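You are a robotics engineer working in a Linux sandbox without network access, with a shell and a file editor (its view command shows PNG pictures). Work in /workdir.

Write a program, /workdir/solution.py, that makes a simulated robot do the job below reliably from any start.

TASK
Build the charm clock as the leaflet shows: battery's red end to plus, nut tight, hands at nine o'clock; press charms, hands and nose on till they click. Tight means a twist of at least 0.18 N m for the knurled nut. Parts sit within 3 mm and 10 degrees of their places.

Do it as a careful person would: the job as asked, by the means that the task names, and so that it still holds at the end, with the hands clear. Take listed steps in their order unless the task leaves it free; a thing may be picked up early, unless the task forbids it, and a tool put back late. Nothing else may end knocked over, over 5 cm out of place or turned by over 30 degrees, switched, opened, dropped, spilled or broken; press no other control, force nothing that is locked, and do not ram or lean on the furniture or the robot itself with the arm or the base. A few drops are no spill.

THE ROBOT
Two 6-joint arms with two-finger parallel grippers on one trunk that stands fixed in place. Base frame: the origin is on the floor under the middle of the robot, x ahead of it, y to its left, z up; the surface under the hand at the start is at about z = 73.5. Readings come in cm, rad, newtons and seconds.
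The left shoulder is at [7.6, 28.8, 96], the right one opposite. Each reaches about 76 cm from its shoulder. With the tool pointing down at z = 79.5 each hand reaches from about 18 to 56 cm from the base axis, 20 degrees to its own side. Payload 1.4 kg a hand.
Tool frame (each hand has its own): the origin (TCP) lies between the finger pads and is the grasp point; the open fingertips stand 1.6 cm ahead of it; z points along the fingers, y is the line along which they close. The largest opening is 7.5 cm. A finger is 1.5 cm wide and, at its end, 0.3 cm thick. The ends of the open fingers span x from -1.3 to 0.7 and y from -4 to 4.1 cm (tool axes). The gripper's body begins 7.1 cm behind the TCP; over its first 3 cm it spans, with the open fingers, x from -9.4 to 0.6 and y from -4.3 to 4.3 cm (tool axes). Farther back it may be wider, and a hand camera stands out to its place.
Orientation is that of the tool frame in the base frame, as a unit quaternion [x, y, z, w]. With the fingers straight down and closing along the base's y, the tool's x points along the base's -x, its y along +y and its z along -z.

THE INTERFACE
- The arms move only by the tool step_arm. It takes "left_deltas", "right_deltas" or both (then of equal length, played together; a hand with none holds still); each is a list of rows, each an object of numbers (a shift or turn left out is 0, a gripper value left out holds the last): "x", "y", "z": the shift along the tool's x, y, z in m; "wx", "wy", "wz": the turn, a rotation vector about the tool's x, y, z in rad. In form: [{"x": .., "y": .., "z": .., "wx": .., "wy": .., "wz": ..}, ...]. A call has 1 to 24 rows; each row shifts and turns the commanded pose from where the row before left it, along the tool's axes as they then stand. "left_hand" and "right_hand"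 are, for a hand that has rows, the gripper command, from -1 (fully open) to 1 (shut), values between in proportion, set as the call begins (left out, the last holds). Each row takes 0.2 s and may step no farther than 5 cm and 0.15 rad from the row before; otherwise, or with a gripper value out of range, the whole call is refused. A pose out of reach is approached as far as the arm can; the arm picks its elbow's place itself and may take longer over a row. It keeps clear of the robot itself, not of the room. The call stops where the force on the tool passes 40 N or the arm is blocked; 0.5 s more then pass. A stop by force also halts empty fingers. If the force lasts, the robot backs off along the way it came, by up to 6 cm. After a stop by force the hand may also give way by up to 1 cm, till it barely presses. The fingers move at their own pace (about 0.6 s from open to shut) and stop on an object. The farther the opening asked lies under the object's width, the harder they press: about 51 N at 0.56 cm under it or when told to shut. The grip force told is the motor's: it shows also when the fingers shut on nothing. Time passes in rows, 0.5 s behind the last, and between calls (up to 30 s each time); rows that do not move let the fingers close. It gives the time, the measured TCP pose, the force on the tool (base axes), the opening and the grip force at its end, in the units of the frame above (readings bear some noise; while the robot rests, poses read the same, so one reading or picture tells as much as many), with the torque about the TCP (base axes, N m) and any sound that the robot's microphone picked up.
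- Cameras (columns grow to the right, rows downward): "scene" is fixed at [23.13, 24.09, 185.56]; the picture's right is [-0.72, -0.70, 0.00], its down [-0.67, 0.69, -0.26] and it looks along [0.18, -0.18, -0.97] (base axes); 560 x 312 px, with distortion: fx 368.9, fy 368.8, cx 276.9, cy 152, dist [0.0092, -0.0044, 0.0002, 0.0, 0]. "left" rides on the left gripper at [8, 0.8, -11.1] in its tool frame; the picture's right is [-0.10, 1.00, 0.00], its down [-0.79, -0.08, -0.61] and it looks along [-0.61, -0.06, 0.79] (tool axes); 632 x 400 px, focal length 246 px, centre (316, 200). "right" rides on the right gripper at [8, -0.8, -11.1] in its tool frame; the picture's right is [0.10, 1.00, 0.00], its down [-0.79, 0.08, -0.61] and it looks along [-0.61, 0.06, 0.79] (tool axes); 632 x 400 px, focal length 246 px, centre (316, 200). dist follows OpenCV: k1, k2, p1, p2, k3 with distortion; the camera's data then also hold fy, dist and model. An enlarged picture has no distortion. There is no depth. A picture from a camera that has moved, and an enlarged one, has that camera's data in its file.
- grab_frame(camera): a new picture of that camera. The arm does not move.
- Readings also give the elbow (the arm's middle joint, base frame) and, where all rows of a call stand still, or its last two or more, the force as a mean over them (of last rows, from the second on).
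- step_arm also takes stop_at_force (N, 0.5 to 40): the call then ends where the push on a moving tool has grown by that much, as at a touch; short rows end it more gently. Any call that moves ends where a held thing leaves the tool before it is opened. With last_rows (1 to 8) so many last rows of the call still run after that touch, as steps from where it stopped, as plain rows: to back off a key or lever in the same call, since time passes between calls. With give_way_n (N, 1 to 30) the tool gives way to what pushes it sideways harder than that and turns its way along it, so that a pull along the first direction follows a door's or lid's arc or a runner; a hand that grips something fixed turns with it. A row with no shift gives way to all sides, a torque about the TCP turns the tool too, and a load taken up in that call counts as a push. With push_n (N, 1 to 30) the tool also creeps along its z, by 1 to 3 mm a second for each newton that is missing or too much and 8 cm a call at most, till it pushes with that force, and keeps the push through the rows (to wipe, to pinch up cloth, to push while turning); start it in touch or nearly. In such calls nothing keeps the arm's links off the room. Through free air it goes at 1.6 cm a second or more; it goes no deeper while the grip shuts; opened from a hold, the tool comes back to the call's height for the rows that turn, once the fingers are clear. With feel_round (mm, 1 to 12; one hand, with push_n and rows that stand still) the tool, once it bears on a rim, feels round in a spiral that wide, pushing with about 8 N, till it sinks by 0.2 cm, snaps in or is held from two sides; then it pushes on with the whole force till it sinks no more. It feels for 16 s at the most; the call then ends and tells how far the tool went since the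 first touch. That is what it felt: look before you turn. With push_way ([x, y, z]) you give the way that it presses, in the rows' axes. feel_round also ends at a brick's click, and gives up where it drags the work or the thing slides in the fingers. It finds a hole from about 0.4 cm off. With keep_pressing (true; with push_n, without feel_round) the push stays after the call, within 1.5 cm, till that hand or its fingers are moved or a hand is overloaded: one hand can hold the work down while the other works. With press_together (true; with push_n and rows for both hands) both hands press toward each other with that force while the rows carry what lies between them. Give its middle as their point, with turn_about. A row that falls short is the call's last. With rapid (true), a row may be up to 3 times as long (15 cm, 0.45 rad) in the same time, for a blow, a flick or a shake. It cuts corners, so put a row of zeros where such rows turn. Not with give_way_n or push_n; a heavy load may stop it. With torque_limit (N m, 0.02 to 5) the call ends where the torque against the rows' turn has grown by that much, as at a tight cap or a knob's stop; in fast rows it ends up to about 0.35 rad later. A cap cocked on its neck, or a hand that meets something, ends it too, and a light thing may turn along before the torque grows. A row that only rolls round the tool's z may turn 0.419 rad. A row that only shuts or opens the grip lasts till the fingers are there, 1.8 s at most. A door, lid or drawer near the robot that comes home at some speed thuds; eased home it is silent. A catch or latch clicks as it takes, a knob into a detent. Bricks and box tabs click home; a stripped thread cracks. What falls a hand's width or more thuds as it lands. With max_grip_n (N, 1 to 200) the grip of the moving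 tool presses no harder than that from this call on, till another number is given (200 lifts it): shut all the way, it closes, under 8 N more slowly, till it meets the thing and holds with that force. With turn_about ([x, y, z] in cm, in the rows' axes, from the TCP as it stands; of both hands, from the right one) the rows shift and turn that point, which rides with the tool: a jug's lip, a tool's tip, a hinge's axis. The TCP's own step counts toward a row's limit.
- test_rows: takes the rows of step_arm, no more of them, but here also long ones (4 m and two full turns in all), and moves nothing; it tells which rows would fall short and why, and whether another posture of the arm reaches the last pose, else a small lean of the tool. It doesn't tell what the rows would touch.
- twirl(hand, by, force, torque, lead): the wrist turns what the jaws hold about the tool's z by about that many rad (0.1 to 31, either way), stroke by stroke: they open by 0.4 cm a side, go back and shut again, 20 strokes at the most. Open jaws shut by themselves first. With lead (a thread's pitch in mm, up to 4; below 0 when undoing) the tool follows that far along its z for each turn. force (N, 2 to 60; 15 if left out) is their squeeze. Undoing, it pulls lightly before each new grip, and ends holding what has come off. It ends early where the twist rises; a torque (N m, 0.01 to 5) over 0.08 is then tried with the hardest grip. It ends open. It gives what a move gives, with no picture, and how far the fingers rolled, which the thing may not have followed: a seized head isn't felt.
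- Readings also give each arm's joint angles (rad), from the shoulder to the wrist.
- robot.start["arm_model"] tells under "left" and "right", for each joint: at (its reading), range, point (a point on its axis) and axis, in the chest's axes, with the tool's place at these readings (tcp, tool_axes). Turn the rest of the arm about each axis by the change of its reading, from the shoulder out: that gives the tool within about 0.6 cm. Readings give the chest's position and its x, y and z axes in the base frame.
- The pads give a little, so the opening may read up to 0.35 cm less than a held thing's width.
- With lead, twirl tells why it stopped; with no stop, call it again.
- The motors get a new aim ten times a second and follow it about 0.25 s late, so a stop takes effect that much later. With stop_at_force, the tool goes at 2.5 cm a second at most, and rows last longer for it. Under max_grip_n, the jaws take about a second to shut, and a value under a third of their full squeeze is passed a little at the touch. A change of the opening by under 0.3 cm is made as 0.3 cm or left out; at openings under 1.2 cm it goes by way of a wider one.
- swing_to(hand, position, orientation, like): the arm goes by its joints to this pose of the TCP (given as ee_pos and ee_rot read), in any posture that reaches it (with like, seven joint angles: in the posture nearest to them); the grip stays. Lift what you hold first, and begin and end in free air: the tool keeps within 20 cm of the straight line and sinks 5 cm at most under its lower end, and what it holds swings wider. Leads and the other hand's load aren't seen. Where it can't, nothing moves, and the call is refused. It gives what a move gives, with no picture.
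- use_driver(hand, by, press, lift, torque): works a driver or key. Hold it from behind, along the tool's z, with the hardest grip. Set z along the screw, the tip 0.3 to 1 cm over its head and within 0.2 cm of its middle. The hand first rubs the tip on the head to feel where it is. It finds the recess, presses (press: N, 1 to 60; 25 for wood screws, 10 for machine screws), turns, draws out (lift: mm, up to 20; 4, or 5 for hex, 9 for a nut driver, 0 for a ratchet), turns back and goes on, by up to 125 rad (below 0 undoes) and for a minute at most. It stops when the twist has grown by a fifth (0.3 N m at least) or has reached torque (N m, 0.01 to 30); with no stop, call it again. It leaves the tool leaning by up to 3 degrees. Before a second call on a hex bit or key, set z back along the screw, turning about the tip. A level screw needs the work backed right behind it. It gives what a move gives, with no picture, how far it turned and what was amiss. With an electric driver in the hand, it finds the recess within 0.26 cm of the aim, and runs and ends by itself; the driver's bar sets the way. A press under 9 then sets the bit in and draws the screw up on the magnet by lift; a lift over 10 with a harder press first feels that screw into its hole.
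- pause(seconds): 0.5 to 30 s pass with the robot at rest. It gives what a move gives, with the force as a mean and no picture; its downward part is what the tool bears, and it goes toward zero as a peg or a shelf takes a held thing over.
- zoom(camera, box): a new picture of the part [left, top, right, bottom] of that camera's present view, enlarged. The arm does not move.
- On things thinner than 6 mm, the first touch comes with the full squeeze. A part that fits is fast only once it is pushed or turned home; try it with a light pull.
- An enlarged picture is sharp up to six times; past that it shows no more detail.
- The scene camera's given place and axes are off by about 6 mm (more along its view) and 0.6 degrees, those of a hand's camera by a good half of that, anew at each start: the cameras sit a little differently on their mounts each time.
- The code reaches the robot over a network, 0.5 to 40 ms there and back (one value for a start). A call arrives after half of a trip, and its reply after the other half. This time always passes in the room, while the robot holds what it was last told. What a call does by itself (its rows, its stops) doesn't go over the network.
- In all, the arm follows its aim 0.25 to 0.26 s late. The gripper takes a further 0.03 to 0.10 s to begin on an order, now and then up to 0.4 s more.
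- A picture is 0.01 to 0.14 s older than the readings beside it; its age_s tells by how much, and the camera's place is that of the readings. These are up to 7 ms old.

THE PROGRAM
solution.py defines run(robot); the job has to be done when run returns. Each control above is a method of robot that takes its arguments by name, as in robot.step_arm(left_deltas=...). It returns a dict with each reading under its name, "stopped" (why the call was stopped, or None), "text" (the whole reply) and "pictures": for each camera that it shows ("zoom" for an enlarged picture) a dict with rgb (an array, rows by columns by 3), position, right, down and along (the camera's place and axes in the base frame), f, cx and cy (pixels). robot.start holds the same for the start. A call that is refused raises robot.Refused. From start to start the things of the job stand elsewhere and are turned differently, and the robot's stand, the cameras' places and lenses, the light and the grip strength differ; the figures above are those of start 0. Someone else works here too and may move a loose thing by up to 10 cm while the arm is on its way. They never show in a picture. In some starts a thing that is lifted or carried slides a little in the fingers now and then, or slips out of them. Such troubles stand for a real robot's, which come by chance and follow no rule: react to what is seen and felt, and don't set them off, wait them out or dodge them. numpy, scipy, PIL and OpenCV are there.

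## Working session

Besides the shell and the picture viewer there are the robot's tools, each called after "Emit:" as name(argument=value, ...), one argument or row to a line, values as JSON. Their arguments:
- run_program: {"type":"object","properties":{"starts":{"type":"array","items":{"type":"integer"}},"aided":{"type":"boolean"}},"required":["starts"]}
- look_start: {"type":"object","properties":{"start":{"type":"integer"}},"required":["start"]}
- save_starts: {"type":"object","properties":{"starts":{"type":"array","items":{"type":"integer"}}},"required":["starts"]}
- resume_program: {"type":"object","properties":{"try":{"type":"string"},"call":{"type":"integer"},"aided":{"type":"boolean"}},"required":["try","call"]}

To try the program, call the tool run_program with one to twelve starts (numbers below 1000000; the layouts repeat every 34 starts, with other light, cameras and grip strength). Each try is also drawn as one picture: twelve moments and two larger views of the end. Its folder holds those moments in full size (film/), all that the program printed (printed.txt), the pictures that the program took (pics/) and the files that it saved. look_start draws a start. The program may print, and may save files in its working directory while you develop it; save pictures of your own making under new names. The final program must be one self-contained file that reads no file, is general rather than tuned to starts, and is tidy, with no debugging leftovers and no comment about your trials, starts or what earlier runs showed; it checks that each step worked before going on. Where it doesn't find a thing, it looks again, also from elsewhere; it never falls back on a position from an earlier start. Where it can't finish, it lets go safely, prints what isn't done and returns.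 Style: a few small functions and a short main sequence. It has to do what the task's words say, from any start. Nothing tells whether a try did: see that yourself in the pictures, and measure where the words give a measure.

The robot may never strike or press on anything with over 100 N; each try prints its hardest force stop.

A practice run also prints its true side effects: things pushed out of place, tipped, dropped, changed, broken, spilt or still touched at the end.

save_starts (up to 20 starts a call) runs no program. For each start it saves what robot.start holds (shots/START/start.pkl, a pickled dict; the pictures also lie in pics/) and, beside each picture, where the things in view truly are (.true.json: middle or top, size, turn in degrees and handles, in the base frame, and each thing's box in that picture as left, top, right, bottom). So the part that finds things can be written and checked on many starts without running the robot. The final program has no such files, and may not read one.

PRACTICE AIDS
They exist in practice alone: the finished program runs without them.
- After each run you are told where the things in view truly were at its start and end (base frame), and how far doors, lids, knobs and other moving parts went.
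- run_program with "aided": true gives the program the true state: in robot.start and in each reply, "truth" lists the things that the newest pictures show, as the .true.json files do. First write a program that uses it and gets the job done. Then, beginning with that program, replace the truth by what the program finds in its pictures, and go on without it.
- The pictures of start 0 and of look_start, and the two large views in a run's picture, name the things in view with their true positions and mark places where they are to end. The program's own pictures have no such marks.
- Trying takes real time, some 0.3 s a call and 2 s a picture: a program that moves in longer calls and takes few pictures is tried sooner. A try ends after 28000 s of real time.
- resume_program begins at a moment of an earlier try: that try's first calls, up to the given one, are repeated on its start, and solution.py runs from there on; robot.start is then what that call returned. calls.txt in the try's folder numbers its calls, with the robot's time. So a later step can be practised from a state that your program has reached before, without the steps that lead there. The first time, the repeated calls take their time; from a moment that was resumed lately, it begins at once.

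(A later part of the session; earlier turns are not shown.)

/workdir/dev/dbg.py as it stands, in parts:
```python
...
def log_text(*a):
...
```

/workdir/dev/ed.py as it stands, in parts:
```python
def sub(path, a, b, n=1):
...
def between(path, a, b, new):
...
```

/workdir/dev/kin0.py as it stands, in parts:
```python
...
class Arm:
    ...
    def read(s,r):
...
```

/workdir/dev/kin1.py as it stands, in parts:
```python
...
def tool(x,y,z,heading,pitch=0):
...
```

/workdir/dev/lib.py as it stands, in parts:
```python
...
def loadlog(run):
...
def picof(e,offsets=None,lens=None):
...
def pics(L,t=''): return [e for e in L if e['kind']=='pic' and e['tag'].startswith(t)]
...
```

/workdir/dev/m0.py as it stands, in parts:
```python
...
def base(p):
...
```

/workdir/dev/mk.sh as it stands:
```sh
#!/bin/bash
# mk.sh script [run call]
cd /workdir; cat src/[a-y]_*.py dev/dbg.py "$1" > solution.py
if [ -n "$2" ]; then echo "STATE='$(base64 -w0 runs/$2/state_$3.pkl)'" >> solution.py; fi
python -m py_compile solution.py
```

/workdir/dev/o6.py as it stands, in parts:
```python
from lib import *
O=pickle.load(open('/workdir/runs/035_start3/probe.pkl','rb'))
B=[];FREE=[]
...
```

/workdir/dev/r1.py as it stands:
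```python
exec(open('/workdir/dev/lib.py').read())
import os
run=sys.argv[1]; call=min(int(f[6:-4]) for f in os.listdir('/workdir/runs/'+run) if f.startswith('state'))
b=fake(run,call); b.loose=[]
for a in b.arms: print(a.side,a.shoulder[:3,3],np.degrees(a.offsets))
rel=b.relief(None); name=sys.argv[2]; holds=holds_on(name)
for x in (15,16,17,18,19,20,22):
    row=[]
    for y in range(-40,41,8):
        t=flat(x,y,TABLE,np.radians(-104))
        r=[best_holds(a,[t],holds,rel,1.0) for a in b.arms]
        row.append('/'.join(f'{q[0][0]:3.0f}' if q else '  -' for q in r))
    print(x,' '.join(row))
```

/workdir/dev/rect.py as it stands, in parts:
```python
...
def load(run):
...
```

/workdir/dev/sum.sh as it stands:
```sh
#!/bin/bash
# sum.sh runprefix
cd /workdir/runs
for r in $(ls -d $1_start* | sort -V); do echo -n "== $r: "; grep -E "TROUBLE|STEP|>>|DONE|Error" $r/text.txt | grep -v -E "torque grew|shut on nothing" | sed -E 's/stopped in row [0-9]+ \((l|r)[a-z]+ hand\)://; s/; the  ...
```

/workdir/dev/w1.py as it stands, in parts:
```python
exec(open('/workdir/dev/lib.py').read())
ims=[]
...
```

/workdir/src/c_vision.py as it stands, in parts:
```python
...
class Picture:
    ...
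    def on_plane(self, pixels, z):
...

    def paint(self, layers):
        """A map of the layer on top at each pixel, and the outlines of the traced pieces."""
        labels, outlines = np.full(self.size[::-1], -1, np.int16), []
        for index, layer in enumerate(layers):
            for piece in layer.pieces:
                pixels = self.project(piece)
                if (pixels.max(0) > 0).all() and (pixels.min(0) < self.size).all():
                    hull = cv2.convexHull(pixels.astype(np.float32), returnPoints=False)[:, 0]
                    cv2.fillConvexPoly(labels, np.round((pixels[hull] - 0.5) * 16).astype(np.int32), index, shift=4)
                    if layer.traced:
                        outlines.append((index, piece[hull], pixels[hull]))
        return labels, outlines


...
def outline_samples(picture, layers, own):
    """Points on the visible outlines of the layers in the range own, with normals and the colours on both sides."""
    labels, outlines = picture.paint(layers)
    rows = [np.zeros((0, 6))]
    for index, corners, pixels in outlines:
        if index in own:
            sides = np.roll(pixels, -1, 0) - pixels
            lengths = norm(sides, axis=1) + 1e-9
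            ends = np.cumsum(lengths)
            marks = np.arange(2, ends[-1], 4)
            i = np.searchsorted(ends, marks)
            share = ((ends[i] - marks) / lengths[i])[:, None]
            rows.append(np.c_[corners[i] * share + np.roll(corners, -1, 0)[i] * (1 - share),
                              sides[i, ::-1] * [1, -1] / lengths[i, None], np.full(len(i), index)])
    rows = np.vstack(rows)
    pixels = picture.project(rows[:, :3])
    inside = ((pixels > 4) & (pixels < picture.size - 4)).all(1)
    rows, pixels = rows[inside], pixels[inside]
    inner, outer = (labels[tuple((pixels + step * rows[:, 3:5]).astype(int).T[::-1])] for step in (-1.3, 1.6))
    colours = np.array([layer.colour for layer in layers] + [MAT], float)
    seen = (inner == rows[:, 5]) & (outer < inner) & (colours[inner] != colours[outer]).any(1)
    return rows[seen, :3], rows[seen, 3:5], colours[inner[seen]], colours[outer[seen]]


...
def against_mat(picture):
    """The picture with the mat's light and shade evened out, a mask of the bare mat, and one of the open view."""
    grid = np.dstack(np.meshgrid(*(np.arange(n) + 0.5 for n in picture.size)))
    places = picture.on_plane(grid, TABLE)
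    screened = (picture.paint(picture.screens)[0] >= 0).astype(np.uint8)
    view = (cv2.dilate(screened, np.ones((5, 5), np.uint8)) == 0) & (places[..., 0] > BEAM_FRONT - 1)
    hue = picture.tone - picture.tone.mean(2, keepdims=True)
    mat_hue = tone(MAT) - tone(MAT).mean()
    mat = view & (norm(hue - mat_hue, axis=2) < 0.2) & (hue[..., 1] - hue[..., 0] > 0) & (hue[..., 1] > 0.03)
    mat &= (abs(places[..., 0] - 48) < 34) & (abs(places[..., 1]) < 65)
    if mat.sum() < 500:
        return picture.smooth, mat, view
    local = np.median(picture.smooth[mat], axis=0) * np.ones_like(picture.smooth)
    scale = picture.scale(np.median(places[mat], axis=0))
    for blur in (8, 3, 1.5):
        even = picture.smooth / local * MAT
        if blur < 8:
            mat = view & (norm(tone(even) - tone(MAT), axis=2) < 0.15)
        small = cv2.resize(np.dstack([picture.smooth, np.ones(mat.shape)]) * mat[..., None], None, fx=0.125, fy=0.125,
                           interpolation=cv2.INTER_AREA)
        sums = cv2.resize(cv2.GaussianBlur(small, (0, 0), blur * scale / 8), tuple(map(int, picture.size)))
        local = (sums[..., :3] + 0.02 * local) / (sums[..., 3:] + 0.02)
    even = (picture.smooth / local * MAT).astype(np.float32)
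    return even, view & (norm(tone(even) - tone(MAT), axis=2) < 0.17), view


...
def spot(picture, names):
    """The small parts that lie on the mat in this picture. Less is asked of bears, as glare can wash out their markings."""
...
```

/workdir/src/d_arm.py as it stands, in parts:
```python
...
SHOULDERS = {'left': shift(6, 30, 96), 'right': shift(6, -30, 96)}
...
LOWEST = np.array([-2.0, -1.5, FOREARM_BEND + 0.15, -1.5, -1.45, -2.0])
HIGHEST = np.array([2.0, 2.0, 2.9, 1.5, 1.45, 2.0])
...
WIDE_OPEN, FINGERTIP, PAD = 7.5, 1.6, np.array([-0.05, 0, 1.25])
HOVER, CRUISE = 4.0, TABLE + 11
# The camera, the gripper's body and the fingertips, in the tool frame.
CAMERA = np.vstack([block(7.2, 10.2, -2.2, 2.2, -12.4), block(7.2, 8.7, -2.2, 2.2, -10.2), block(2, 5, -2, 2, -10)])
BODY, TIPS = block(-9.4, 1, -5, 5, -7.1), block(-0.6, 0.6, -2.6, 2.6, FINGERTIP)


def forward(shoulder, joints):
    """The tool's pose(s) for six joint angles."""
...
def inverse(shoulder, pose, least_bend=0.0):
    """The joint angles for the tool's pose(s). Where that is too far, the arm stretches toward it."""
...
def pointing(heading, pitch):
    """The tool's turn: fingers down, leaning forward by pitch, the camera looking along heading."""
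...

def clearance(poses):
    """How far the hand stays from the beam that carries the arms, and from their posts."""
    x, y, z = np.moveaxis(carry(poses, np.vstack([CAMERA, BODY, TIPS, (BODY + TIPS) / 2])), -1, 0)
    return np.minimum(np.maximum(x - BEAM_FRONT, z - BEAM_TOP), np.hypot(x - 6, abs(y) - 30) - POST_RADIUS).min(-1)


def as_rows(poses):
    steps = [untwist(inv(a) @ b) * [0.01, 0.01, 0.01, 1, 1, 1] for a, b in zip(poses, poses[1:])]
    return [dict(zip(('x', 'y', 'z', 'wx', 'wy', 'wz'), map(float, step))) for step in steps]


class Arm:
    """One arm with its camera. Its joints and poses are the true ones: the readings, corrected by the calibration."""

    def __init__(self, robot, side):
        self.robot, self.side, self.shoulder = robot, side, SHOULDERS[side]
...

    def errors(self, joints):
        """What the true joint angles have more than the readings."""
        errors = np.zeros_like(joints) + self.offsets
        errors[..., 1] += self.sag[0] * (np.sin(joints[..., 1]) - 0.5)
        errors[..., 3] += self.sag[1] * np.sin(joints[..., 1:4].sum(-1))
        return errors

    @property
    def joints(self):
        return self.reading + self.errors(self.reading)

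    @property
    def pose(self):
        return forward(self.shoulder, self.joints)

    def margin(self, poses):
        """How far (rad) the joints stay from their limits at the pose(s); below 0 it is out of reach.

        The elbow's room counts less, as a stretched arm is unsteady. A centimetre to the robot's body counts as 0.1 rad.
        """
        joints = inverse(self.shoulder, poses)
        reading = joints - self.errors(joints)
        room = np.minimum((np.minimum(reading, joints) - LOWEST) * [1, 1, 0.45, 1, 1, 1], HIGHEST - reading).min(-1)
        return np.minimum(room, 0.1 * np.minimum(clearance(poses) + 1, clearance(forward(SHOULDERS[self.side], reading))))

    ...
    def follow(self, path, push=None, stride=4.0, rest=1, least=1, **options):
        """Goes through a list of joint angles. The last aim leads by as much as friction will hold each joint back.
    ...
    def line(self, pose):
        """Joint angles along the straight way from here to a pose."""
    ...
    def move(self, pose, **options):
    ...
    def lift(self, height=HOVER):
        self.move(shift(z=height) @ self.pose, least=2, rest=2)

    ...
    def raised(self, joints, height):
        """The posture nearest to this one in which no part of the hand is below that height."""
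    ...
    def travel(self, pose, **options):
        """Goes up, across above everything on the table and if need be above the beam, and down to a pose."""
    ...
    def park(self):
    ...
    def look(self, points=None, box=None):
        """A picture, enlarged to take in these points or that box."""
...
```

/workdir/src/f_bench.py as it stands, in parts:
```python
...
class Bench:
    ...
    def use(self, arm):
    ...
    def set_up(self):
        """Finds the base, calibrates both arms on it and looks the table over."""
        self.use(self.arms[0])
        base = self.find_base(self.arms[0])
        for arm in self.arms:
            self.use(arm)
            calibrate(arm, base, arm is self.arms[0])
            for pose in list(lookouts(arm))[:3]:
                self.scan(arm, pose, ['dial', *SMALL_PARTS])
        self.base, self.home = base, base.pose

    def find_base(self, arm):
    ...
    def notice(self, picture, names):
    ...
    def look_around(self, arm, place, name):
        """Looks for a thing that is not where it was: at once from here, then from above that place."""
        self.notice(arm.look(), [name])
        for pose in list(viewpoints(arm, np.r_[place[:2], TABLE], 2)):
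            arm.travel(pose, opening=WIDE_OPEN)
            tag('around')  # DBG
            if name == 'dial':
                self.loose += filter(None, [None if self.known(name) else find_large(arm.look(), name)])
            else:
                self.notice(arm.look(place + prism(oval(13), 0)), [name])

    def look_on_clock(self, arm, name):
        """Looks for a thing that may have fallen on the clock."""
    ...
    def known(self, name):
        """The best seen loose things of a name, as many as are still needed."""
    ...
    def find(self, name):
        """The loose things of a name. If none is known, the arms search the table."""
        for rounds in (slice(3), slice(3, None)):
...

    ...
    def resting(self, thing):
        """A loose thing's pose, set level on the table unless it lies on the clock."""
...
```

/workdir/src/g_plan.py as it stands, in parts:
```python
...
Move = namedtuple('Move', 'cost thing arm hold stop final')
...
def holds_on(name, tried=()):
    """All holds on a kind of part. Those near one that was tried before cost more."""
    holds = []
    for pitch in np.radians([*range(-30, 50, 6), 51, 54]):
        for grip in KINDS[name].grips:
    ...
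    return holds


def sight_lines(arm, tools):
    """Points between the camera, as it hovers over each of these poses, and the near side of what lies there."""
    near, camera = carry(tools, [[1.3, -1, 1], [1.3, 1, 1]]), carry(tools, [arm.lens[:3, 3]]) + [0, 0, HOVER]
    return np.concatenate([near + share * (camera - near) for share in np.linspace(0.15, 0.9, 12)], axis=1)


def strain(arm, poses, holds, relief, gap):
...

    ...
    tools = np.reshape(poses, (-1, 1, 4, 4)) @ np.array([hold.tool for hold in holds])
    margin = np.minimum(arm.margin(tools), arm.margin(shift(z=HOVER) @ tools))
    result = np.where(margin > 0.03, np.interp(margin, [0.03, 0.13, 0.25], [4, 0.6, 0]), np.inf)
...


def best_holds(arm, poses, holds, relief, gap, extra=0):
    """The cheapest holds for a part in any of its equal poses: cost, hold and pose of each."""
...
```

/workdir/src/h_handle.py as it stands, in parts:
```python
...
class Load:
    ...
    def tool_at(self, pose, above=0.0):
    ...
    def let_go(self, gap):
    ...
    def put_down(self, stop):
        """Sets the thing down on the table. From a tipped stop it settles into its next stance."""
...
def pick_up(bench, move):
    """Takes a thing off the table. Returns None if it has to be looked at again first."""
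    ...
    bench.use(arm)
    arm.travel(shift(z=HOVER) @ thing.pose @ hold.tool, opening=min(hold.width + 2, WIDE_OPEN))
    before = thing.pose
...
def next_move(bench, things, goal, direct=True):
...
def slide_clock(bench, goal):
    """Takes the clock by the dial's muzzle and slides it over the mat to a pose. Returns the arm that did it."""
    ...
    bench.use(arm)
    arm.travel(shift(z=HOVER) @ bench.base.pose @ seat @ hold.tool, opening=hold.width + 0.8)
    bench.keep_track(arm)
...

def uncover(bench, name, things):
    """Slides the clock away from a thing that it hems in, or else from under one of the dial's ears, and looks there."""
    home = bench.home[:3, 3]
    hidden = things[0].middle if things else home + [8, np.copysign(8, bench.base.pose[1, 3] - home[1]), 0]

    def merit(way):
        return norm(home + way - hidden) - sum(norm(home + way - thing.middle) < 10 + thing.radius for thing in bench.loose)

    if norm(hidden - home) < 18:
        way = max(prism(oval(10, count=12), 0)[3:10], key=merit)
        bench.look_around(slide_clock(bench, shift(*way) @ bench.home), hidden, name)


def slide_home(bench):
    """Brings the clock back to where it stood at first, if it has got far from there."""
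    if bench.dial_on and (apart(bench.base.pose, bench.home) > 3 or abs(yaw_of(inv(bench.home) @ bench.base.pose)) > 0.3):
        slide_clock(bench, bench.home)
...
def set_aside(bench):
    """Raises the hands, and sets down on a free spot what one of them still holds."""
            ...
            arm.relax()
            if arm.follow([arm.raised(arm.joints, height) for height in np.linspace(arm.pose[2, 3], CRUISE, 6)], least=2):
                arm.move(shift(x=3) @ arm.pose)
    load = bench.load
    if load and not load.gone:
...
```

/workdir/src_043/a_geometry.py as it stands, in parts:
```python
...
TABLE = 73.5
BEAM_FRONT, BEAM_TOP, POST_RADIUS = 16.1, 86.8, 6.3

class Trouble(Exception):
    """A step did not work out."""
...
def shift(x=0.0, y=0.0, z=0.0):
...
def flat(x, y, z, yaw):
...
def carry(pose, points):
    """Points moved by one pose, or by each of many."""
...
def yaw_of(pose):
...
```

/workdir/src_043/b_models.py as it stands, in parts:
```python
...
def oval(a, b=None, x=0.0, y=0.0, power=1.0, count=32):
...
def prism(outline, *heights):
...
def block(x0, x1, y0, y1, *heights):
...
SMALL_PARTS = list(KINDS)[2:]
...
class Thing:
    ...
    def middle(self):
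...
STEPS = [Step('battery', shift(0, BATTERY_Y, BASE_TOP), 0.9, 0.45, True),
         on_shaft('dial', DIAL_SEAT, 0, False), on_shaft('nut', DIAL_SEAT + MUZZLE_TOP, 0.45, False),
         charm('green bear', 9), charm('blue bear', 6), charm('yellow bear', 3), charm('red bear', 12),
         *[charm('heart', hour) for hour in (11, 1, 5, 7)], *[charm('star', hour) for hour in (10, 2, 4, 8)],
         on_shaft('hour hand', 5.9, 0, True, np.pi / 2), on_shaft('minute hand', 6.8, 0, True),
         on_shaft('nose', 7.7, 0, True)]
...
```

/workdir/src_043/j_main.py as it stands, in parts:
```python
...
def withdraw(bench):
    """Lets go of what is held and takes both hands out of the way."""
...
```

View /tmp/a.png

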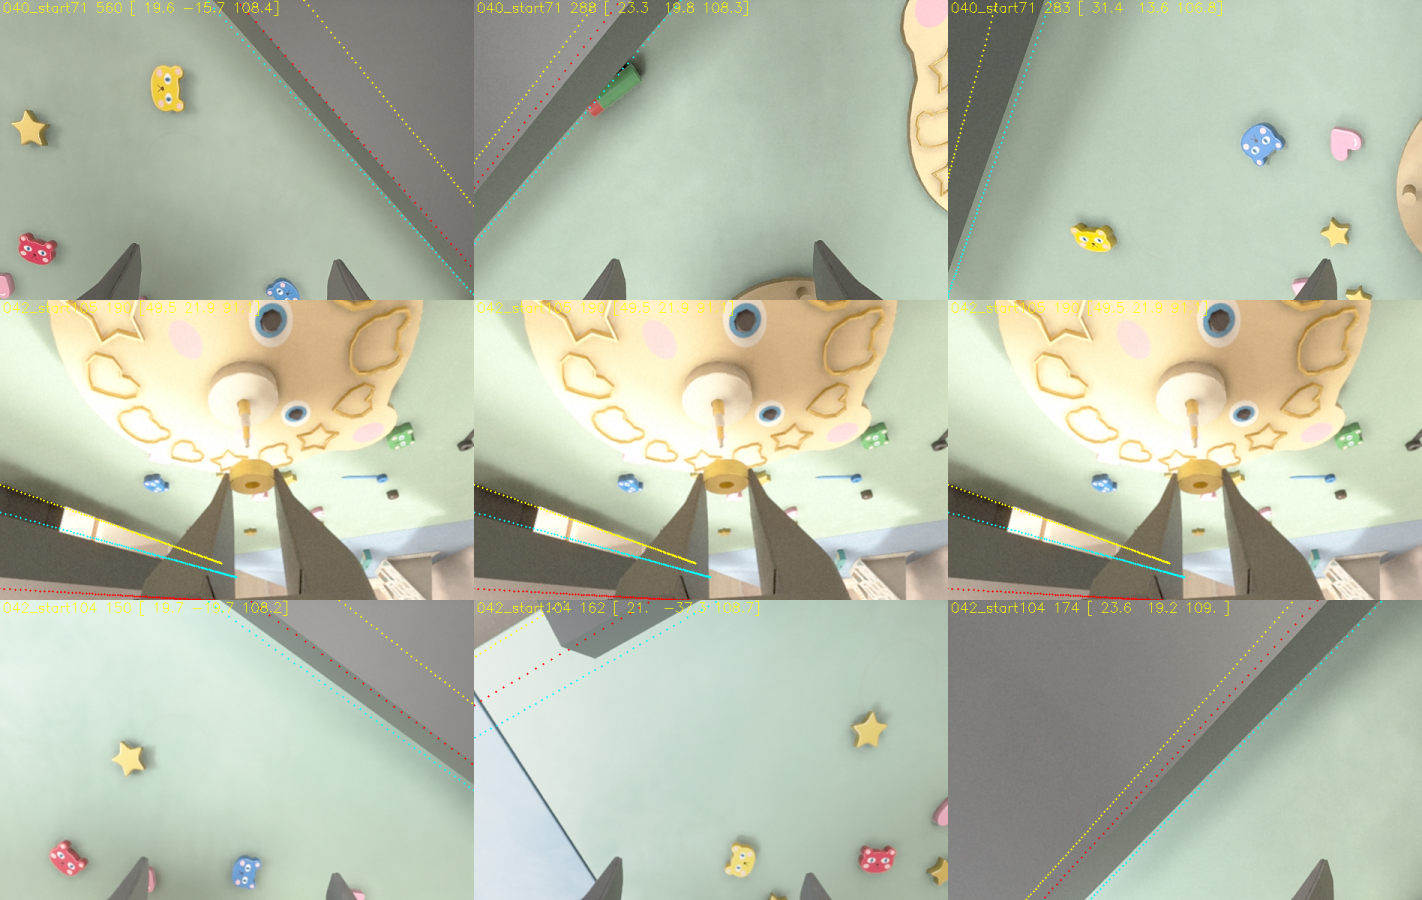

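```bash
cd /workdir; ls runs/*/probe.pkl; python - <<'E'
import pickle,glob
P=pickle.load(open(sorted(glob.glob('runs/*/probe.pkl'))[0],'rb'))
import collections,re
c=collections.Counter(re.sub(r'[\d.]+','#',t)[:330] for _,_,t in P)
for k,v in c.most_common(6): print(v,k)
print([t for _,_,t in P if 'short' in t][0][:900])
E
ls runs/042_start84 | grep state | sort -V | head -3; cat > dev/x17.py <<'E'


def resume(bench):
    pass


def main(bench, extra):
    rng = np.random.default_rng(1); out = []
    for arm in bench.arms:
        bench.use(arm)
        sg = np.sign(arm.shoulder[1, 3])
        arm.travel(shift(30, 15 * sg, 90) @ pointing(0, -0.4), opening=4.7)
        n = 0
        while n < 220:
            R = pointing(rng.uniform(-0.8, 0.8), rng.uniform(-0.75, -0.15)); y = sg * rng.uniform(-5, 36); z = rng.uniform(74.3, 77)
            xs = np.r_[28, 24, np.arange(21, 12.4, -0.5)]
            poses = np.array([shift(x, y, z) @ R for x in xs])
            q = inverse(SHOULDERS[arm.side], poses)
            if np.minimum(q - LOWEST, HIGHEST - q).min() < 0.05: continue
            lead = forward(SHOULDERS[arm.side], np.linspace(arm.reading + arm.lag, q[0], 5))
            rows = as_rows(np.vstack([lead, poses[1:]]))
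            try: r = arm.robot.test_rows(**{arm.side + '_deltas': rows})
            except arm.robot.Refused as ex: r = {'text': 'refused ' + str(ex)}
            out.append((arm.side, poses, r['text'])); n += 1
        pickle.dump(out, open('probe.pkl', 'wb'))
    print('DONE')
E

```

```text
runs/035_start3/probe.pkl
122 every row is in reach
25 right hand would fall short: row #, #, #, # (row #: the arm would meet the robot's body; short by # cm and # rad; no clear posture reaches the last pose from here)
24 left hand would fall short: row #, #, #, # (row #: the arm would meet the robot's body; short by # cm and # rad; no clear posture reaches the last pose from here)
24 left hand would fall short: row #, #, # (row #: the arm would meet the robot's body; short by # cm and # rad; no clear posture reaches the last pose from here)
23 left hand would fall short: row #, # (row #: the arm would meet the robot's body; short by # cm and # rad; no clear posture reaches the last pose from here)
21 right hand would fall short: row #, #, # (row #: the arm would meet the robot's body; short by # cm and # rad; no clear posture reaches the last pose from here)
left hand would fall short: row 16, 17 (row 16: the arm would meet the robot's body; short by 0.5 cm and 0.0 rad; no clear posture reaches the last pose from here; it does with the tool turned by [-0.122, 0.105, -0.209] rad about the base axes)
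state_84.pkl
state_111.pkl
state_141.pkl
```

```bash
cd /workdir; dev/mk.sh dev/x17.py 042_start84 84
```

```text
(no output)
```

Emit:
resume_program(
  try="042_start84",
  call=84,
  aided=true,
)

```text
start 84: the program ran to its end; ended at 197 s after 444 calls; force stops 0; side effects: none; picture: runs/044_start84/film.png
truly, at the start (base frame, cm): bear face dial middle [32.4, 37.7, 74.3], turned 89.0 degrees; clock battery middle [55.9, 26.4, 74.2], turned -109.0 degrees; knurled nut middle [63.5, -1.0, 73.9], turned -119.0 degrees; red bear charm middle [29.6, -10.3, 74.0], turned 101.0 degrees; pink heart charm middle [32.1, 3.7, 74.0], turned -102.0 degrees; gold star charm middle [50.7, -10.1, 74.0], turned 43.0 degrees; yellow bear charm middle [29.0, -20.3, 74.0], turned 91.0 degrees; gold star charm middle [36.4, -25.8, 74.0], turned 116.0 degrees; pink heart charm middle [51.0, -17.8, 74.0], turned -93.0 degrees; blue bear charm middle [37.7, -10.5, 74.0], turned 79.0 degrees; pink heart charm middle [45.0, -15.7, 74.0], turned -93.0 degrees; gold star charm middle [39.7, -16.8, 74.0], turned 21.0 degrees; green bear charm middle [49.9, -3.3, 74.0], turned -94.0 degrees; gold star charm middle [51.6, -32.8, 74.0], turned 177.0 degrees; pink heart charm middle [44.0, -8.9, 74.0], turned -113.0 degrees; hour hand middle [64.8, -9.9, 73.9], turned -93.0 degrees
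truly, at the end (base frame, cm): bear face dial middle [32.4, 37.7, 74.3], turned 89.0 degrees; clock battery middle [55.9, 26.4, 74.2], turned -109.0 degrees; knurled nut middle [63.5, -1.0, 73.9], turned -119.0 degrees; red bear charm middle [29.6, -10.3, 74.0], turned 101.0 degrees; pink heart charm middle [32.1, 3.7, 74.0], turned -102.0 degrees; gold star charm middle [50.7, -10.1, 74.0], turned 43.0 degrees; yellow bear charm middle [29.0, -20.3, 74.0], turned 91.0 degrees; gold star charm middle [36.4, -25.8, 74.0], turned 116.0 degrees; pink heart charm middle [51.0, -17.8, 74.0], turned -93.0 degrees; blue bear charm middle [37.7, -10.5, 74.0], turned 79.0 degrees; pink heart charm middle [45.0, -15.7, 74.0], turned -93.0 degrees; gold star charm middle [39.7, -16.8, 74.0], turned 21.0 degrees; green bear charm middle [49.9, -3.3, 74.0], turned -94.0 degrees; gold star charm middle [51.6, -32.8, 74.0], turned 177.0 degrees; pink heart charm middle [44.0, -8.9, 74.0], turned -113.0 degrees; hour hand middle [64.8, -9.9, 73.9], turned -93.0 degrees
DONE
```

```bash
cd /workdir; cat > dev/w2.py <<'E'
exec(open('/workdir/dev/lib.py').read())
P=pickle.load(open('/workdir/runs/044_start84/probe.pkl','rb')); P0=pickle.load(open('/workdir/runs/035_start3/probe.pkl','rb'))
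import collections
print(collections.Counter(re.sub(r'[\d.]+(, [\d.]+)*','#',t)[:110] for _,_,t in P).most_common(5))
OUT=np.vstack([CAMERA,*np.linspace(TIPS,BODY,9)])
rows=[]
for side,poses,t in P:
    m=re.search(r'fall short: row (\d+)',t)
    k=int(m[1])-4 if m else None   # index in poses of first failing
    p=poses[k] if k is not None and k>=0 else poses[-1]
    pitch=np.degrees(np.arcsin(-p[2,0])); head=np.degrees(np.arctan2(-p[1,0],-p[0,0]))
    x,y,z=carry(p,OUT).T; c=np.maximum.reduce([x-16.1,z-86.8,79-z])
    rows.append((pitch,head,p[2,3],p[0,3] if k is not None else 0,c.min(),c.argmin(),p[1,3],k if k is not None else 99))
R=np.array(rows)
for lo in range(-44,-8,6):
    S=R[(R[:,0]>=lo)&(R[:,0]<lo+6)]
    for a,b in ((0,15),(15,30),(30,46)):
        T=S[(abs(S[:,1])>=a)&(abs(S[:,1])<b)]; T=T[np.argsort(T[:,2])]
        print(lo,a,' '.join(f'{r[2]:.1f}:{r[3]:.1f}({r[4]:.1f},{int(r[5])})' for r in T[::max(len(T)//7,1)]))
E
cd dev; python w2.py
```

```text
[("left hand would fall short: row # (row #: the arm would meet the robot's body; short by # cm and # rad; no cle", 220), ("right hand would fall short: row # (row #: the arm would meet the robot's body; short by # cm and # rad; no cl", 220)]
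-44 0 74.4:13.0(-0.8,9) 74.7:13.0(-0.2,10) 75.0:13.5(-0.3,38) 75.3:13.5(-0.1,38) 75.8:13.5(-0.3,38) 76.0:14.0(-0.5,33) 76.3:14.0(-0.8,34) 77.0:15.0(-0.6,29)
-44 15 74.3:14.5(-0.6,41) 75.1:14.0(-0.3,37) 75.9:15.5(-0.1,33) 76.1:15.0(-0.6,34) 76.2:15.0(-0.6,33) 76.4:16.5(-0.1,34) 76.8:16.5(-0.3,29) 76.9:16.0(-0.5,34)
-44 30 74.4:15.5(-0.4,42) 74.8:16.0(-0.2,38) 74.9:16.0(-0.2,37) 75.2:16.0(-0.4,38) 75.3:16.0(-0.3,37) 76.1:16.0(-0.7,34) 76.5:16.5(-0.6,33) 76.9:17.5(-0.1,30)
-38 0 74.3:13.0(-1.1,10) 74.6:14.0(-0.8,10) 75.2:13.0(-0.7,37) 75.4:13.5(-0.6,38) 75.6:14.0(-0.2,38) 75.8:15.0(-0.5,33) 76.2:14.5(-0.7,33) 76.8:14.5(-0.6,29) 76.9:16.0(-0.0,29)
-38 15 74.5:15.0(-0.5,41) 75.1:15.0(-0.5,38) 75.6:16.0(-0.3,33) 75.8:15.0(-0.6,38) 75.9:15.5(-0.6,33) 76.3:16.0(-0.0,30) 76.6:16.0(-0.3,30) 76.9:16.0(-0.6,30)
-38 30 74.5:16.0(-0.3,41) 75.0:17.5(-0.3,37) 75.4:16.0(-0.7,38) 75.8:17.0(-0.5,37) 76.0:16.5(-0.5,34) 76.3:17.5(-0.1,34) 76.8:17.0(-0.4,29)
-32 0 74.3:14.5(-1.3,9) 74.5:14.5(-1.2,10) 74.8:14.0(-0.9,9) 74.9:14.5(-0.7,9) 75.6:14.5(-0.4,34) 75.8:15.0(-0.2,34) 76.0:15.5(0.1,33) 76.8:15.0(-0.5,30)
-32 15 74.4:16.0(-0.2,10) 75.1:16.5(-0.5,10) 75.3:15.5(-0.7,38) 75.8:16.5(-0.5,33) 76.3:17.0(-0.3,34) 76.7:16.5(-0.5,30) 76.9:16.5(-0.1,30) 77.0:16.5(-0.4,29)
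-32 30 74.4:16.5(-0.7,42) 74.7:17.0(-0.6,41) 75.0:16.5(-0.7,37) 75.1:17.5(-0.1,37) 75.7:17.5(-0.2,33) 75.8:17.5(-0.3,33) 76.2:17.5(-0.4,34) 76.5:17.5(-0.5,33) 76.7:17.5(-0.8,33)
-26 0 74.3:15.5(-1.3,10) 74.7:15.0(-1.0,9) 75.1:15.5(-0.5,9) 75.4:15.5(-0.3,9) 75.6:15.5(-0.3,33) 75.9:16.0(-0.3,34) 76.1:15.5(-0.4,33) 76.4:15.5(-0.6,33) 76.9:15.5(-0.4,30)
-26 15 74.4:16.0(-1.3,10) 74.8:16.5(-0.9,9) 75.4:15.5(-0.7,37) 75.6:16.0(-0.5,37) 75.7:16.5(-0.5,33) 76.1:17.0(-0.3,33) 76.1:16.5(-0.7,34) 76.4:17.0(-0.2,30) 76.7:16.0(-0.5,33) 76.8:17.0(-0.5,29)
-26 30 74.5:17.5(-0.5,41) 74.8:18.0(-0.3,37) 75.2:17.5(-0.5,9) 75.3:17.5(-0.4,38) 75.9:18.0(-0.3,33) 76.2:17.0(-0.5,34) 76.3:18.0(-0.2,33) 76.5:18.0(-0.5,34)
-20 0 74.3:16.0(-1.4,9) 74.7:15.5(-1.0,9) 75.0:15.5(-0.8,9) 75.3:16.0(-0.6,9) 75.7:16.5(-0.1,33) 75.9:16.0(-0.7,34) 76.1:16.5(-0.4,34) 76.8:16.0(-0.2,30)
-20 15 74.4:15.5(-1.3,9) 74.7:16.0(-1.1,9) 75.0:16.0(-0.9,38) 75.3:16.5(-0.5,9) 75.7:17.0(-0.6,37) 76.1:17.0(-0.4,34) 76.5:16.5(-0.8,34) 77.0:17.0(-0.3,30)
-20 30 74.4:17.5(-1.2,9) 74.9:17.5(-1.0,9) 75.0:18.0(-0.7,10) 75.6:18.0(-0.4,34) 75.8:18.0(-0.4,34) 76.4:18.0(-0.6,46) 76.8:18.5(-0.3,46)
-14 0 74.4:15.5(-1.6,9) 74.7:15.5(-1.3,9) 75.1:16.0(-0.9,9) 75.5:17.0(-0.6,9) 75.8:16.5(-0.3,9) 76.2:16.5(-0.5,33) 76.7:17.0(-0.3,29)
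-14 15 74.4:17.0(-1.7,10) 74.7:17.5(-1.4,10) 74.8:17.0(-1.1,9) 75.3:17.5(-0.9,9) 75.5:17.5(-0.5,9) 75.6:17.5(-0.7,46) 75.8:17.5(-0.3,34) 76.3:16.5(-0.8,33) 76.7:17.5(-0.5,29) 76.8:17.0(-0.5,30)
-14 30 74.6:18.0(-1.5,9) 75.6:17.5(-0.7,38) 75.7:18.5(-0.2,10) 75.9:18.0(-0.5,46) 76.3:18.0(-0.3,46) 76.5:18.0(-0.8,45) 76.9:18.5(-0.6,45)
```

```bash
cd /workdir/dev; python - <<'E'
from ed import *
sub('a_geometry.py','BEAM_FRONT, BEAM_TOP, POST_RADIUS = 16.1, 86.8, 6.3','# The beam that carries the arms overhangs the table.\nBEAM_FRONT, BEAM_BOTTOM, BEAM_TOP, POST_RADIUS = 16.1, 79.0, 86.8, 6.3')
# vision
sub('c_vision.py','''    def paint(self, layers):''','''    @property
    def nearest(self):
        """The least x on the table that the beam does not hide."""
        x, _, z = self.camera[:3, 3]
        shares = np.minimum((np.array([BEAM_BOTTOM, BEAM_TOP]) - TABLE) / max(z - TABLE, 1), 0.99)
        return max(*(BEAM_FRONT + 0.2 - shares * x) / (1 - shares), 11)

    def paint(self, layers):''')
sub('c_vision.py','''    inside = ((pixels > 4) & (pixels < picture.size - 4)).all(1)
''','''    inside = ((pixels > 4) & (pixels < picture.size - 4)).all(1) & (rows[:, 0] > picture.nearest)
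''')
sub('c_vision.py','(places[..., 0] > BEAM_FRONT - 1)','(places[..., 0] > picture.nearest)')
# arm
sub('d_arm.py','''# The camera, the gripper's body and the fingertips, in the tool frame.
''','''# The camera, the gripper's body and the fingertips, in the tool frame, and the outline of them all.
''')
sub('d_arm.py','''block(-0.6, 0.6, -2.6, 2.6, FINGERTIP)
''','''block(-0.6, 0.6, -2.6, 2.6, FINGERTIP)
OUTLINE = np.vstack([CAMERA, *np.linspace(TIPS, BODY, 9)])
''')
between('d_arm.py','def clearance(poses):','def as_rows','''def clearance(poses):
    """How far the hand stays from the beam and from the arms' posts. Under the beam it needs room to rise a little."""
    x, y, z = np.moveaxis(carry(poses, OUTLINE), -1, 0)
    beam = np.maximum.reduce([x - BEAM_FRONT, z - BEAM_TOP, BEAM_BOTTOM - 0.7 - z])
    return np.minimum(beam, np.hypot(x - 6, abs(y) - 30) - POST_RADIUS).min(-1)


def above(poses, height=HOVER):
    """The pose(s) raised, and near the beam also drawn away from it, so that the hand is free and its camera can see."""
    poses = shift(z=height) @ poses
    poses[..., 0, 3] += 1.5 * np.maximum(BEAM_FRONT + 6 - poses[..., 0, 3], 0)
    return poses


''')
sub('d_arm.py','np.minimum(clearance(poses) + 1, clearance(forward(SHOULDERS[self.side], reading))))','(0.2 + np.minimum(clearance(poses), clearance(forward(SHOULDERS[self.side], reading)))))')
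sub('d_arm.py','self.move(shift(z=height) @ self.pose, least=2, rest=2)','self.move(above(self.pose, height), least=2, rest=2)')
# plan
sub('g_plan.py','np.radians([*range(-30, 50, 6), 51, 54])','np.radians([*range(-36, 50, 6), 51, 54])')
sub('g_plan.py','carry(tools, [arm.lens[:3, 3]]) + [0, 0, HOVER]','carry(above(tools), [arm.lens[:3, 3]])')
sub('g_plan.py','arm.margin(shift(z=HOVER) @ tools))','arm.margin(above(tools)))')
sub('h_handle.py','arm.travel(shift(z=HOVER) @ thing.pose @ hold.tool, opening','arm.travel(above(thing.pose @ hold.tool), opening')
sub('h_handle.py','arm.travel(shift(z=HOVER) @ bench.base.pose @ seat @ hold.tool, opening','arm.travel(above(bench.base.pose @ seat @ hold.tool), opening')
sub('h_handle.py','''            if arm.follow([arm.raised(arm.joints, height) for height in np.linspace(arm.pose[2, 3], CRUISE, 6)], least=2):
                arm.move(shift(x=3) @ arm.pose)
''','''            arm.follow(arm.line(above(arm.pose, 2)), least=2)
            if arm.follow([arm.raised(arm.joints, height) for height in np.linspace(arm.pose[2, 3], CRUISE, 6)], least=2):
                arm.move(shift(x=3) @ arm.pose)
''')
between('h_handle.py','def uncover(','def slide_home','''def uncover(bench, name, things):
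    """Slides the clock away from a thing that it hems in, or else from under each of the dial's ears, and looks there."""
    home = bench.home[:3, 3]

    def merit(way):
        return norm(home + way - hidden) - sum(norm(home + way - thing.middle) < 10 + thing.radius for thing in bench.loose)

    for hidden in [thing.middle for thing in things] or home + [[8, 8, 0], [8, -8, 0]]:
        if norm(hidden - home) < 18 and not bench.known(name):
            way = max(prism(oval(10, count=12), 0)[3:10], key=merit)
            bench.look_around(slide_clock(bench, shift(*way) @ bench.home), hidden, name)
    if not bench.known(name):
        slide_home(bench)


''')
sub('f_bench.py','''        for arm in self.arms:
            if not self.known(name) and name != 'dial':
                self.look_on_clock(arm, name)
        return''','''        for arm in self.arms:
            if not self.known(name) and name != 'dial':
                self.look_on_clock(arm, name)
        for y in (30, 10, -10, -30):
            if not self.known(name):
                self.look_around(self.arms[y < 0], np.array([BEAM_FRONT, y, TABLE]), name)
        return''')
sub('f_bench.py','''        self.notice(arm.look(), [name])
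        for pose in list(viewpoints''','''        self.use(arm)
        self.notice(arm.look(), [name])
        for pose in list(viewpoints''')
sub('f_bench.py','If none is known, the arms search the table.','If none is known, the arms search the table, the clock and under the beam.')
E
grep -n "HOVER" ../src/*.py | cut -c1-170; python r1.py 042_start84 'yellow bear'; python r1.py 042_start85 'yellow bear';  python r1.py 042_start85 'star'; python r1.py 042_start85 'battery'
```

```text
../src/d_arm.py:12:HOVER, CRUISE = 4.0, TABLE + 11
../src/d_arm.py:62:def above(poses, height=HOVER):
../src/d_arm.py:194:    def lift(self, height=HOVER):
left [ 6.61 29.58 95.93] [-0.02  0.23  0.14  1.45  0.71 -2.29]
right [  7.15 -30.58  95.89] [ 0.38  0.21 -0.16  2.24  0.36  1.26]
15   -/  -   -/  -   -/  -   -/  -   -/  -   -/  -   -/  -  13/  -  13/  -  13/  -  13/  -
16   -/ 12   -/ 12   -/ 12   -/ 12   -/ 12  12/ 12  12/  -  12/  -  12/  -   9/  -   9/  -
17   -/  8   -/  8   -/  8   -/  8   7/  8   6/  8   6/  7   6/  -   6/  -   6/  -   6/  -
18   -/  6   -/  5   -/  5   9/  5   5/  5   5/  5   5/  5   5/  5   4/  -   4/  -   5/  -
19   -/  5   -/  5   -/  4   8/  4   4/  3   3/  3   3/  3   3/  4   4/  -   4/  -   5/  -
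20   -/  4   -/  4   9/  4   7/  4   3/  3   3/  3   3/  3   3/  3   4/  9   4/  -   4/  -
22   -/  3   4/  3   4/  3   4/  2   2/  2   2/  2   2/  2   2/  2   2/  6   2/  7   2/  -
left [ 7.29 29.44 95.44] [-0.02  0.11 -0.01  3.52  2.66  2.44]
right [  7.46 -30.72  96.19] [ 0.57  0.23  0.2   1.29  0.55 -1.12]
15   -/  -   -/  -   -/  -   -/  -   -/  -   -/  -   -/  -   -/  -   -/  -   -/  -   -/  -
16   -/ 13   -/ 12   -/ 12   -/ 12   -/ 13   -/ 13   -/  -  13/  -  12/  -  13/  -   9/  -
17   -/  8   -/  8   -/  8   -/  8  13/  8  11/  8  10/  8   9/  -   8/  -   7/  -   7/  -
18   -/  6   -/  6   -/  6  11/  5   9/  5   8/  5   6/  5   6/  6   6/  -   6/  -   6/  -
19   -/  5   -/  5   -/  5   8/  4   4/  4   4/  4   3/  3   4/  4   5/  -   5/  -   5/  -
20   -/  5   -/  4  10/  4   7/  4   3/  4   3/  3   3/  3   3/  3   4/ 10   4/  -   4/  -
22   -/  3   9/  3   7/  3   6/  3   2/  3   2/  2   2/  2   3/  2   3/  6   3/  7   3/  -
left [ 7.29 29.44 95.44] [-0.02  0.11 -0.01  3.52  2.66  2.44]
right [  7.46 -30.72  96.19] [ 0.57  0.23  0.2   1.29  0.55 -1.12]
15   -/  -   -/  -   -/  -   -/  -   -/  -   -/  -   -/  -   -/  -   -/  -   -/  -   -/  -
16   -/  -   -/  -   -/  9   -/  9   -/  9   -/  9   -/  -   -/  -   -/  -   9/  -   9/  -
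17   -/  7   -/  7   -/  7   -/  7   -/  7   9/  7   8/  7   7/  6   7/  -   6/  -   6/  -
18   -/  6   -/  6   -/  6   -/  5   6/  5   6/  5   5/  5   5/  5   5/  -   5/  -   5/  -
19   -/  5   -/  5   -/  5   8/  4   4/  4   3/  4   3/  3   4/  3   4/  -   5/  -   5/  -
20   -/  4   -/  4   -/  4   4/  4   3/  4   3/  3   3/  3   3/  3   4/  -   4/  -   4/  -
22   -/  3   3/  3   3/  3   2/  3   2/  2   2/  2   2/  2   2/  1   2/  3   2/  4   2/  -
left [ 7.29 29.44 95.44] [-0.02  0.11 -0.01  3.52  2.66  2.44]
right [  7.46 -30.72  96.19] [ 0.57  0.23  0.2   1.29  0.55 -1.12]
15   -/  -   -/  -   -/  -   -/  -   -/  -   -/  -   -/  -   -/  -   -/  -   -/  -   -/  -
16   -/  -   -/  -   -/  -   -/  -   -/  -   -/  -   -/  -   -/  -   -/  -   -/  -   -/  -
17   -/ 11   -/ 11   -/ 11   -/ 11   -/ 11   -/ 11   -/ 11  12/  -  11/  -  10/  -  10/  -
18   -/ 10   -/ 10   -/ 10   -/  9   -/  9   9/  8   9/  8   9/  9   9/  -   9/  -   9/  -
19   -/  9   -/  9   -/  9  14/  8   7/  8   7/  8   7/  7   8/  7   9/  -   9/  -   9/  -
20   -/  8   -/  8  11/  7   9/  7   6/  7   6/  7   6/  7   7/  7   7/  -   7/  -   8/  -
22   -/  4   9/  4   7/  4   7/  4   5/  4   5/  4   5/  4   4/  5   3/  8   3/  8   3/  -
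```

```bash
cd /workdir; cat > dev/w3.py <<'E'
exec(open('/workdir/dev/lib.py').read())
for run in sys.argv[1:]:
    n=0
    for e in pics(loadlog(run)):
        if e['tag'] not in('tile','around'): continue
        pic=picof(e); corners=pic.on_plane(np.array([[0,0],[632,0],[0,400],[632,400.]]),TABLE)
        if corners[:,0].min()>16: continue
        n+=1
        if n>26: break
        F=[t for t in spot(pic,SMALL_PARTS) if t.middle[0]<21]
        print(run,e['call'],round(pic.nearest,1),[(t.name,t.middle[:2].round(1),round(t.share,2),round(t.likeness,2)) for t in F]) if F else None
    print(run,n)
E
cd dev; (python w3.py 040_start71 & python w3.py 042_start104 042_start105 039_start39 037_start11; wait) 2>&1 | head -50
```

```text
040_start71 27
042_start104 22
042_start105 4
039_start39 27
037_start11 77 15.2 [('star', array([ 17.1, -15.4]), 1.0, 0.45)]
037_start11 78 15.2 [('star', array([ 17.1, -15.4]), 0.98, 0.45)]
037_start11 866 15.1 [('star', array([ 17.2, -15.4]), 0.98, 0.5)]
037_start11 867 15.1 [('star', array([ 17.2, -15.4]), 0.98, 0.51)]
037_start11 890 15.1 [('star', array([ 17.1, -15.3]), 0.97, 0.49)]
037_start11 891 15.1 [('star', array([ 17.1, -15.3]), 0.98, 0.5)]
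037_start11 909 15.2 [('star', array([ 17.1, -15.3]), 0.98, 0.5)]
037_start11 910 15.2 [('star', array([ 17.1, -15.3]), 0.97, 0.5)]
037_start11 14
```

```bash
cd /workdir; dev/sum.sh 037 | grep start11 | cut -c1-600; cat > dev/x18.py <<'E'


def resume(bench):
    pass


def plant(bench, name, x, y):
    for _ in range(4):
        thing = bench.known(name)[0]
        relief, holds = bench.relief(thing), [h for h in holds_on(name) if h.tool[2, 0] > 0.4]
        stops = [flat(x, y, TABLE, yaw) for yaw in np.radians(np.arange(0, 360, 15))]
        moves = [Move(c + d, thing, arm, hold, pose, False) for arm in bench.arms for c, hold, _ in best_holds(arm, [bench.resting(thing)], holds, relief, 1.0)
                 for d, same, pose in best_holds(arm, stops, [hold], relief, 1.0)]
        if not moves:
            m = next_move(bench, [thing], bench.base.pose @ STEPS[3].place, direct=False)
            stop = flat(30, y * 0.6, TABLE, yaw_of(m.stop))
            load = pick_up(bench, m)
            if load: load.put_down(m.stop); bench.load = None
            continue
        m = min(moves, key=lambda m: m.cost + bench.dice.uniform(0, 3))
        load = pick_up(bench, m)
        if load:
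            arm = load.arm
            arm.travel(above(load.tool_at(m.stop))); arm.move(load.tool_at(m.stop, 0.6), least=3); arm.move(load.tool_at(m.stop, -0.1), least=4)
            thing.pose = flat(*load.pose[:2, 3], TABLE, yaw_of(load.pose)); load.let_go(1.3); bench.load = None
            log_text('PLANTED', name, thing.pose[:2, 3]); return thing


def get(bench, name):
    for _ in range(6):
        things = bench.find(name)
        things = [min(things, key=lambda t: t.pose[0, 3])] if things else things
        move = things and next_move(bench, things, bench.base.pose @ STEPS[3].place, direct=False)
        if not move: raise Trouble('none')
        load = pick_up(bench, move)
        if load:
            load.put_down(move.stop); bench.load = None
            log_text('GOT', name); return


def main(bench, extra):
    for name, x, y, forget in [('yellow bear', 17.5, -13, 1), ('heart', 16.6, -25, 0), ('red bear', 16.5, -4, 1), ('star', 17, 8, 0), ('blue bear', 18.3, 8, 0), ('battery', 16.8, 20, 1), ('hour hand', 18.5, 0, 1)]:
        log_text('STEP', 0, name)
        try:
            bench.tried = []
            thing = plant(bench, name, x, y)
            if not thing: log_text('TROUBLE not planted'); continue
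            for arm in bench.arms: arm.park()
            if forget: bench.loose.remove(thing)
            else: thing.pose = shift(*bench.dice.uniform(-0.3, 0.3, 2)) @ thing.pose
            bench.tried = []
            get(bench, name)
        except Trouble as t:
            log_text('TROUBLE', t); set_aside(bench); bench.load = None
    withdraw(bench)
    print('DONE')
E
dev/mk.sh dev/x18.py 042_start84 84
```

```text
== 037_start11: [124]bat [160]dia [206]nut [401]gre [457]blu [485]yel [522]red [547]hea [602]hea [641]hea [682]hea [713]sta [785]sta [814]sta [855]sta {[868] >> right hand out of reach, approached as far as the a} {[876] >> right hand out of reach, approached as far as the a} {[878] >> right hand out of reach, approached as far as the a} {[892] >> right hand out of reach, approached as far as the a} {[894] >> right hand out of reach, approached as far as the a} {[911] >> right hand out of reach, approached as far as the a} [972]hou [1022]min [1080]nos {[1125] DONE} 
```

Emit:
resume_program(
  try="042_start84",
  call=84,
  aided=true,
)

```text
start 84: the program ran to its end; ended at 1079 s after 538 calls; force stops 0; side effects: none; picture: runs/045_start84/film.png
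truly, at the start (base frame, cm): bear face dial middle [32.4, 37.7, 74.3], turned 89.0 degrees; clock battery middle [55.9, 26.4, 74.2], turned -109.0 degrees; knurled nut middle [63.5, -1.0, 73.9], turned -119.0 degrees; red bear charm middle [29.6, -10.3, 74.0], turned 101.0 degrees; pink heart charm middle [32.1, 3.7, 74.0], turned -102.0 degrees; gold star charm middle [50.7, -10.1, 74.0], turned 43.0 degrees; yellow bear charm middle [29.0, -20.3, 74.0], turned 91.0 degrees; gold star charm middle [36.4, -25.8, 74.0], turned 116.0 degrees; pink heart charm middle [51.0, -17.8, 74.0], turned -93.0 degrees; blue bear charm middle [37.7, -10.5, 74.0], turned 79.0 degrees; pink heart charm middle [45.0, -15.7, 74.0], turned -93.0 degrees; gold star charm middle [39.7, -16.8, 74.0], turned 21.0 degrees; green bear charm middle [49.9, -3.3, 74.0], turned -94.0 degrees; gold star charm middle [51.6, -32.8, 74.0], turned 177.0 degrees; pink heart charm middle [44.0, -8.9, 74.0], turned -113.0 degrees; hour hand middle [64.8, -9.9, 73.9], turned -93.0 degrees
truly, at the end (base frame, cm): bear face dial middle [32.4, 37.7, 74.3], turned 89.0 degrees; clock battery middle [55.1, 26.7, 74.2], turned -109.0 degrees; knurled nut middle [63.5, -1.0, 73.9], turned -119.0 degrees; red bear charm middle [16.5, -3.7, 74.0], turned 179.0 degrees; pink heart charm middle [30.5, 2.6, 74.0], turned 75.0 degrees; gold star charm middle [30.4, 18.0, 74.0], turned 15.0 degrees; yellow bear charm middle [26.4, 10.7, 74.0], turned -29.0 degrees; gold star charm middle [36.4, -25.8, 74.0], turned 116.0 degrees; pink heart charm middle [51.0, -17.8, 74.0], turned -93.0 degrees; blue bear charm middle [32.4, -5.9, 74.0], turned -165.0 degrees; pink heart charm middle [45.0, -15.7, 74.0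], turned -93.0 degrees; gold star charm middle [39.7, -16.8, 74.0], turned 21.0 degrees; green bear charm middle [49.9, -3.3, 74.0], turned -94.0 degrees; gold star charm middle [51.6, -32.8, 74.0], turned 177.0 degrees; pink heart charm middle [44.0, -8.9, 74.0], turned -113.0 degrees; hour hand middle [16.7, 0.0, 73.9], turned 14.0 degrees
DONE
```

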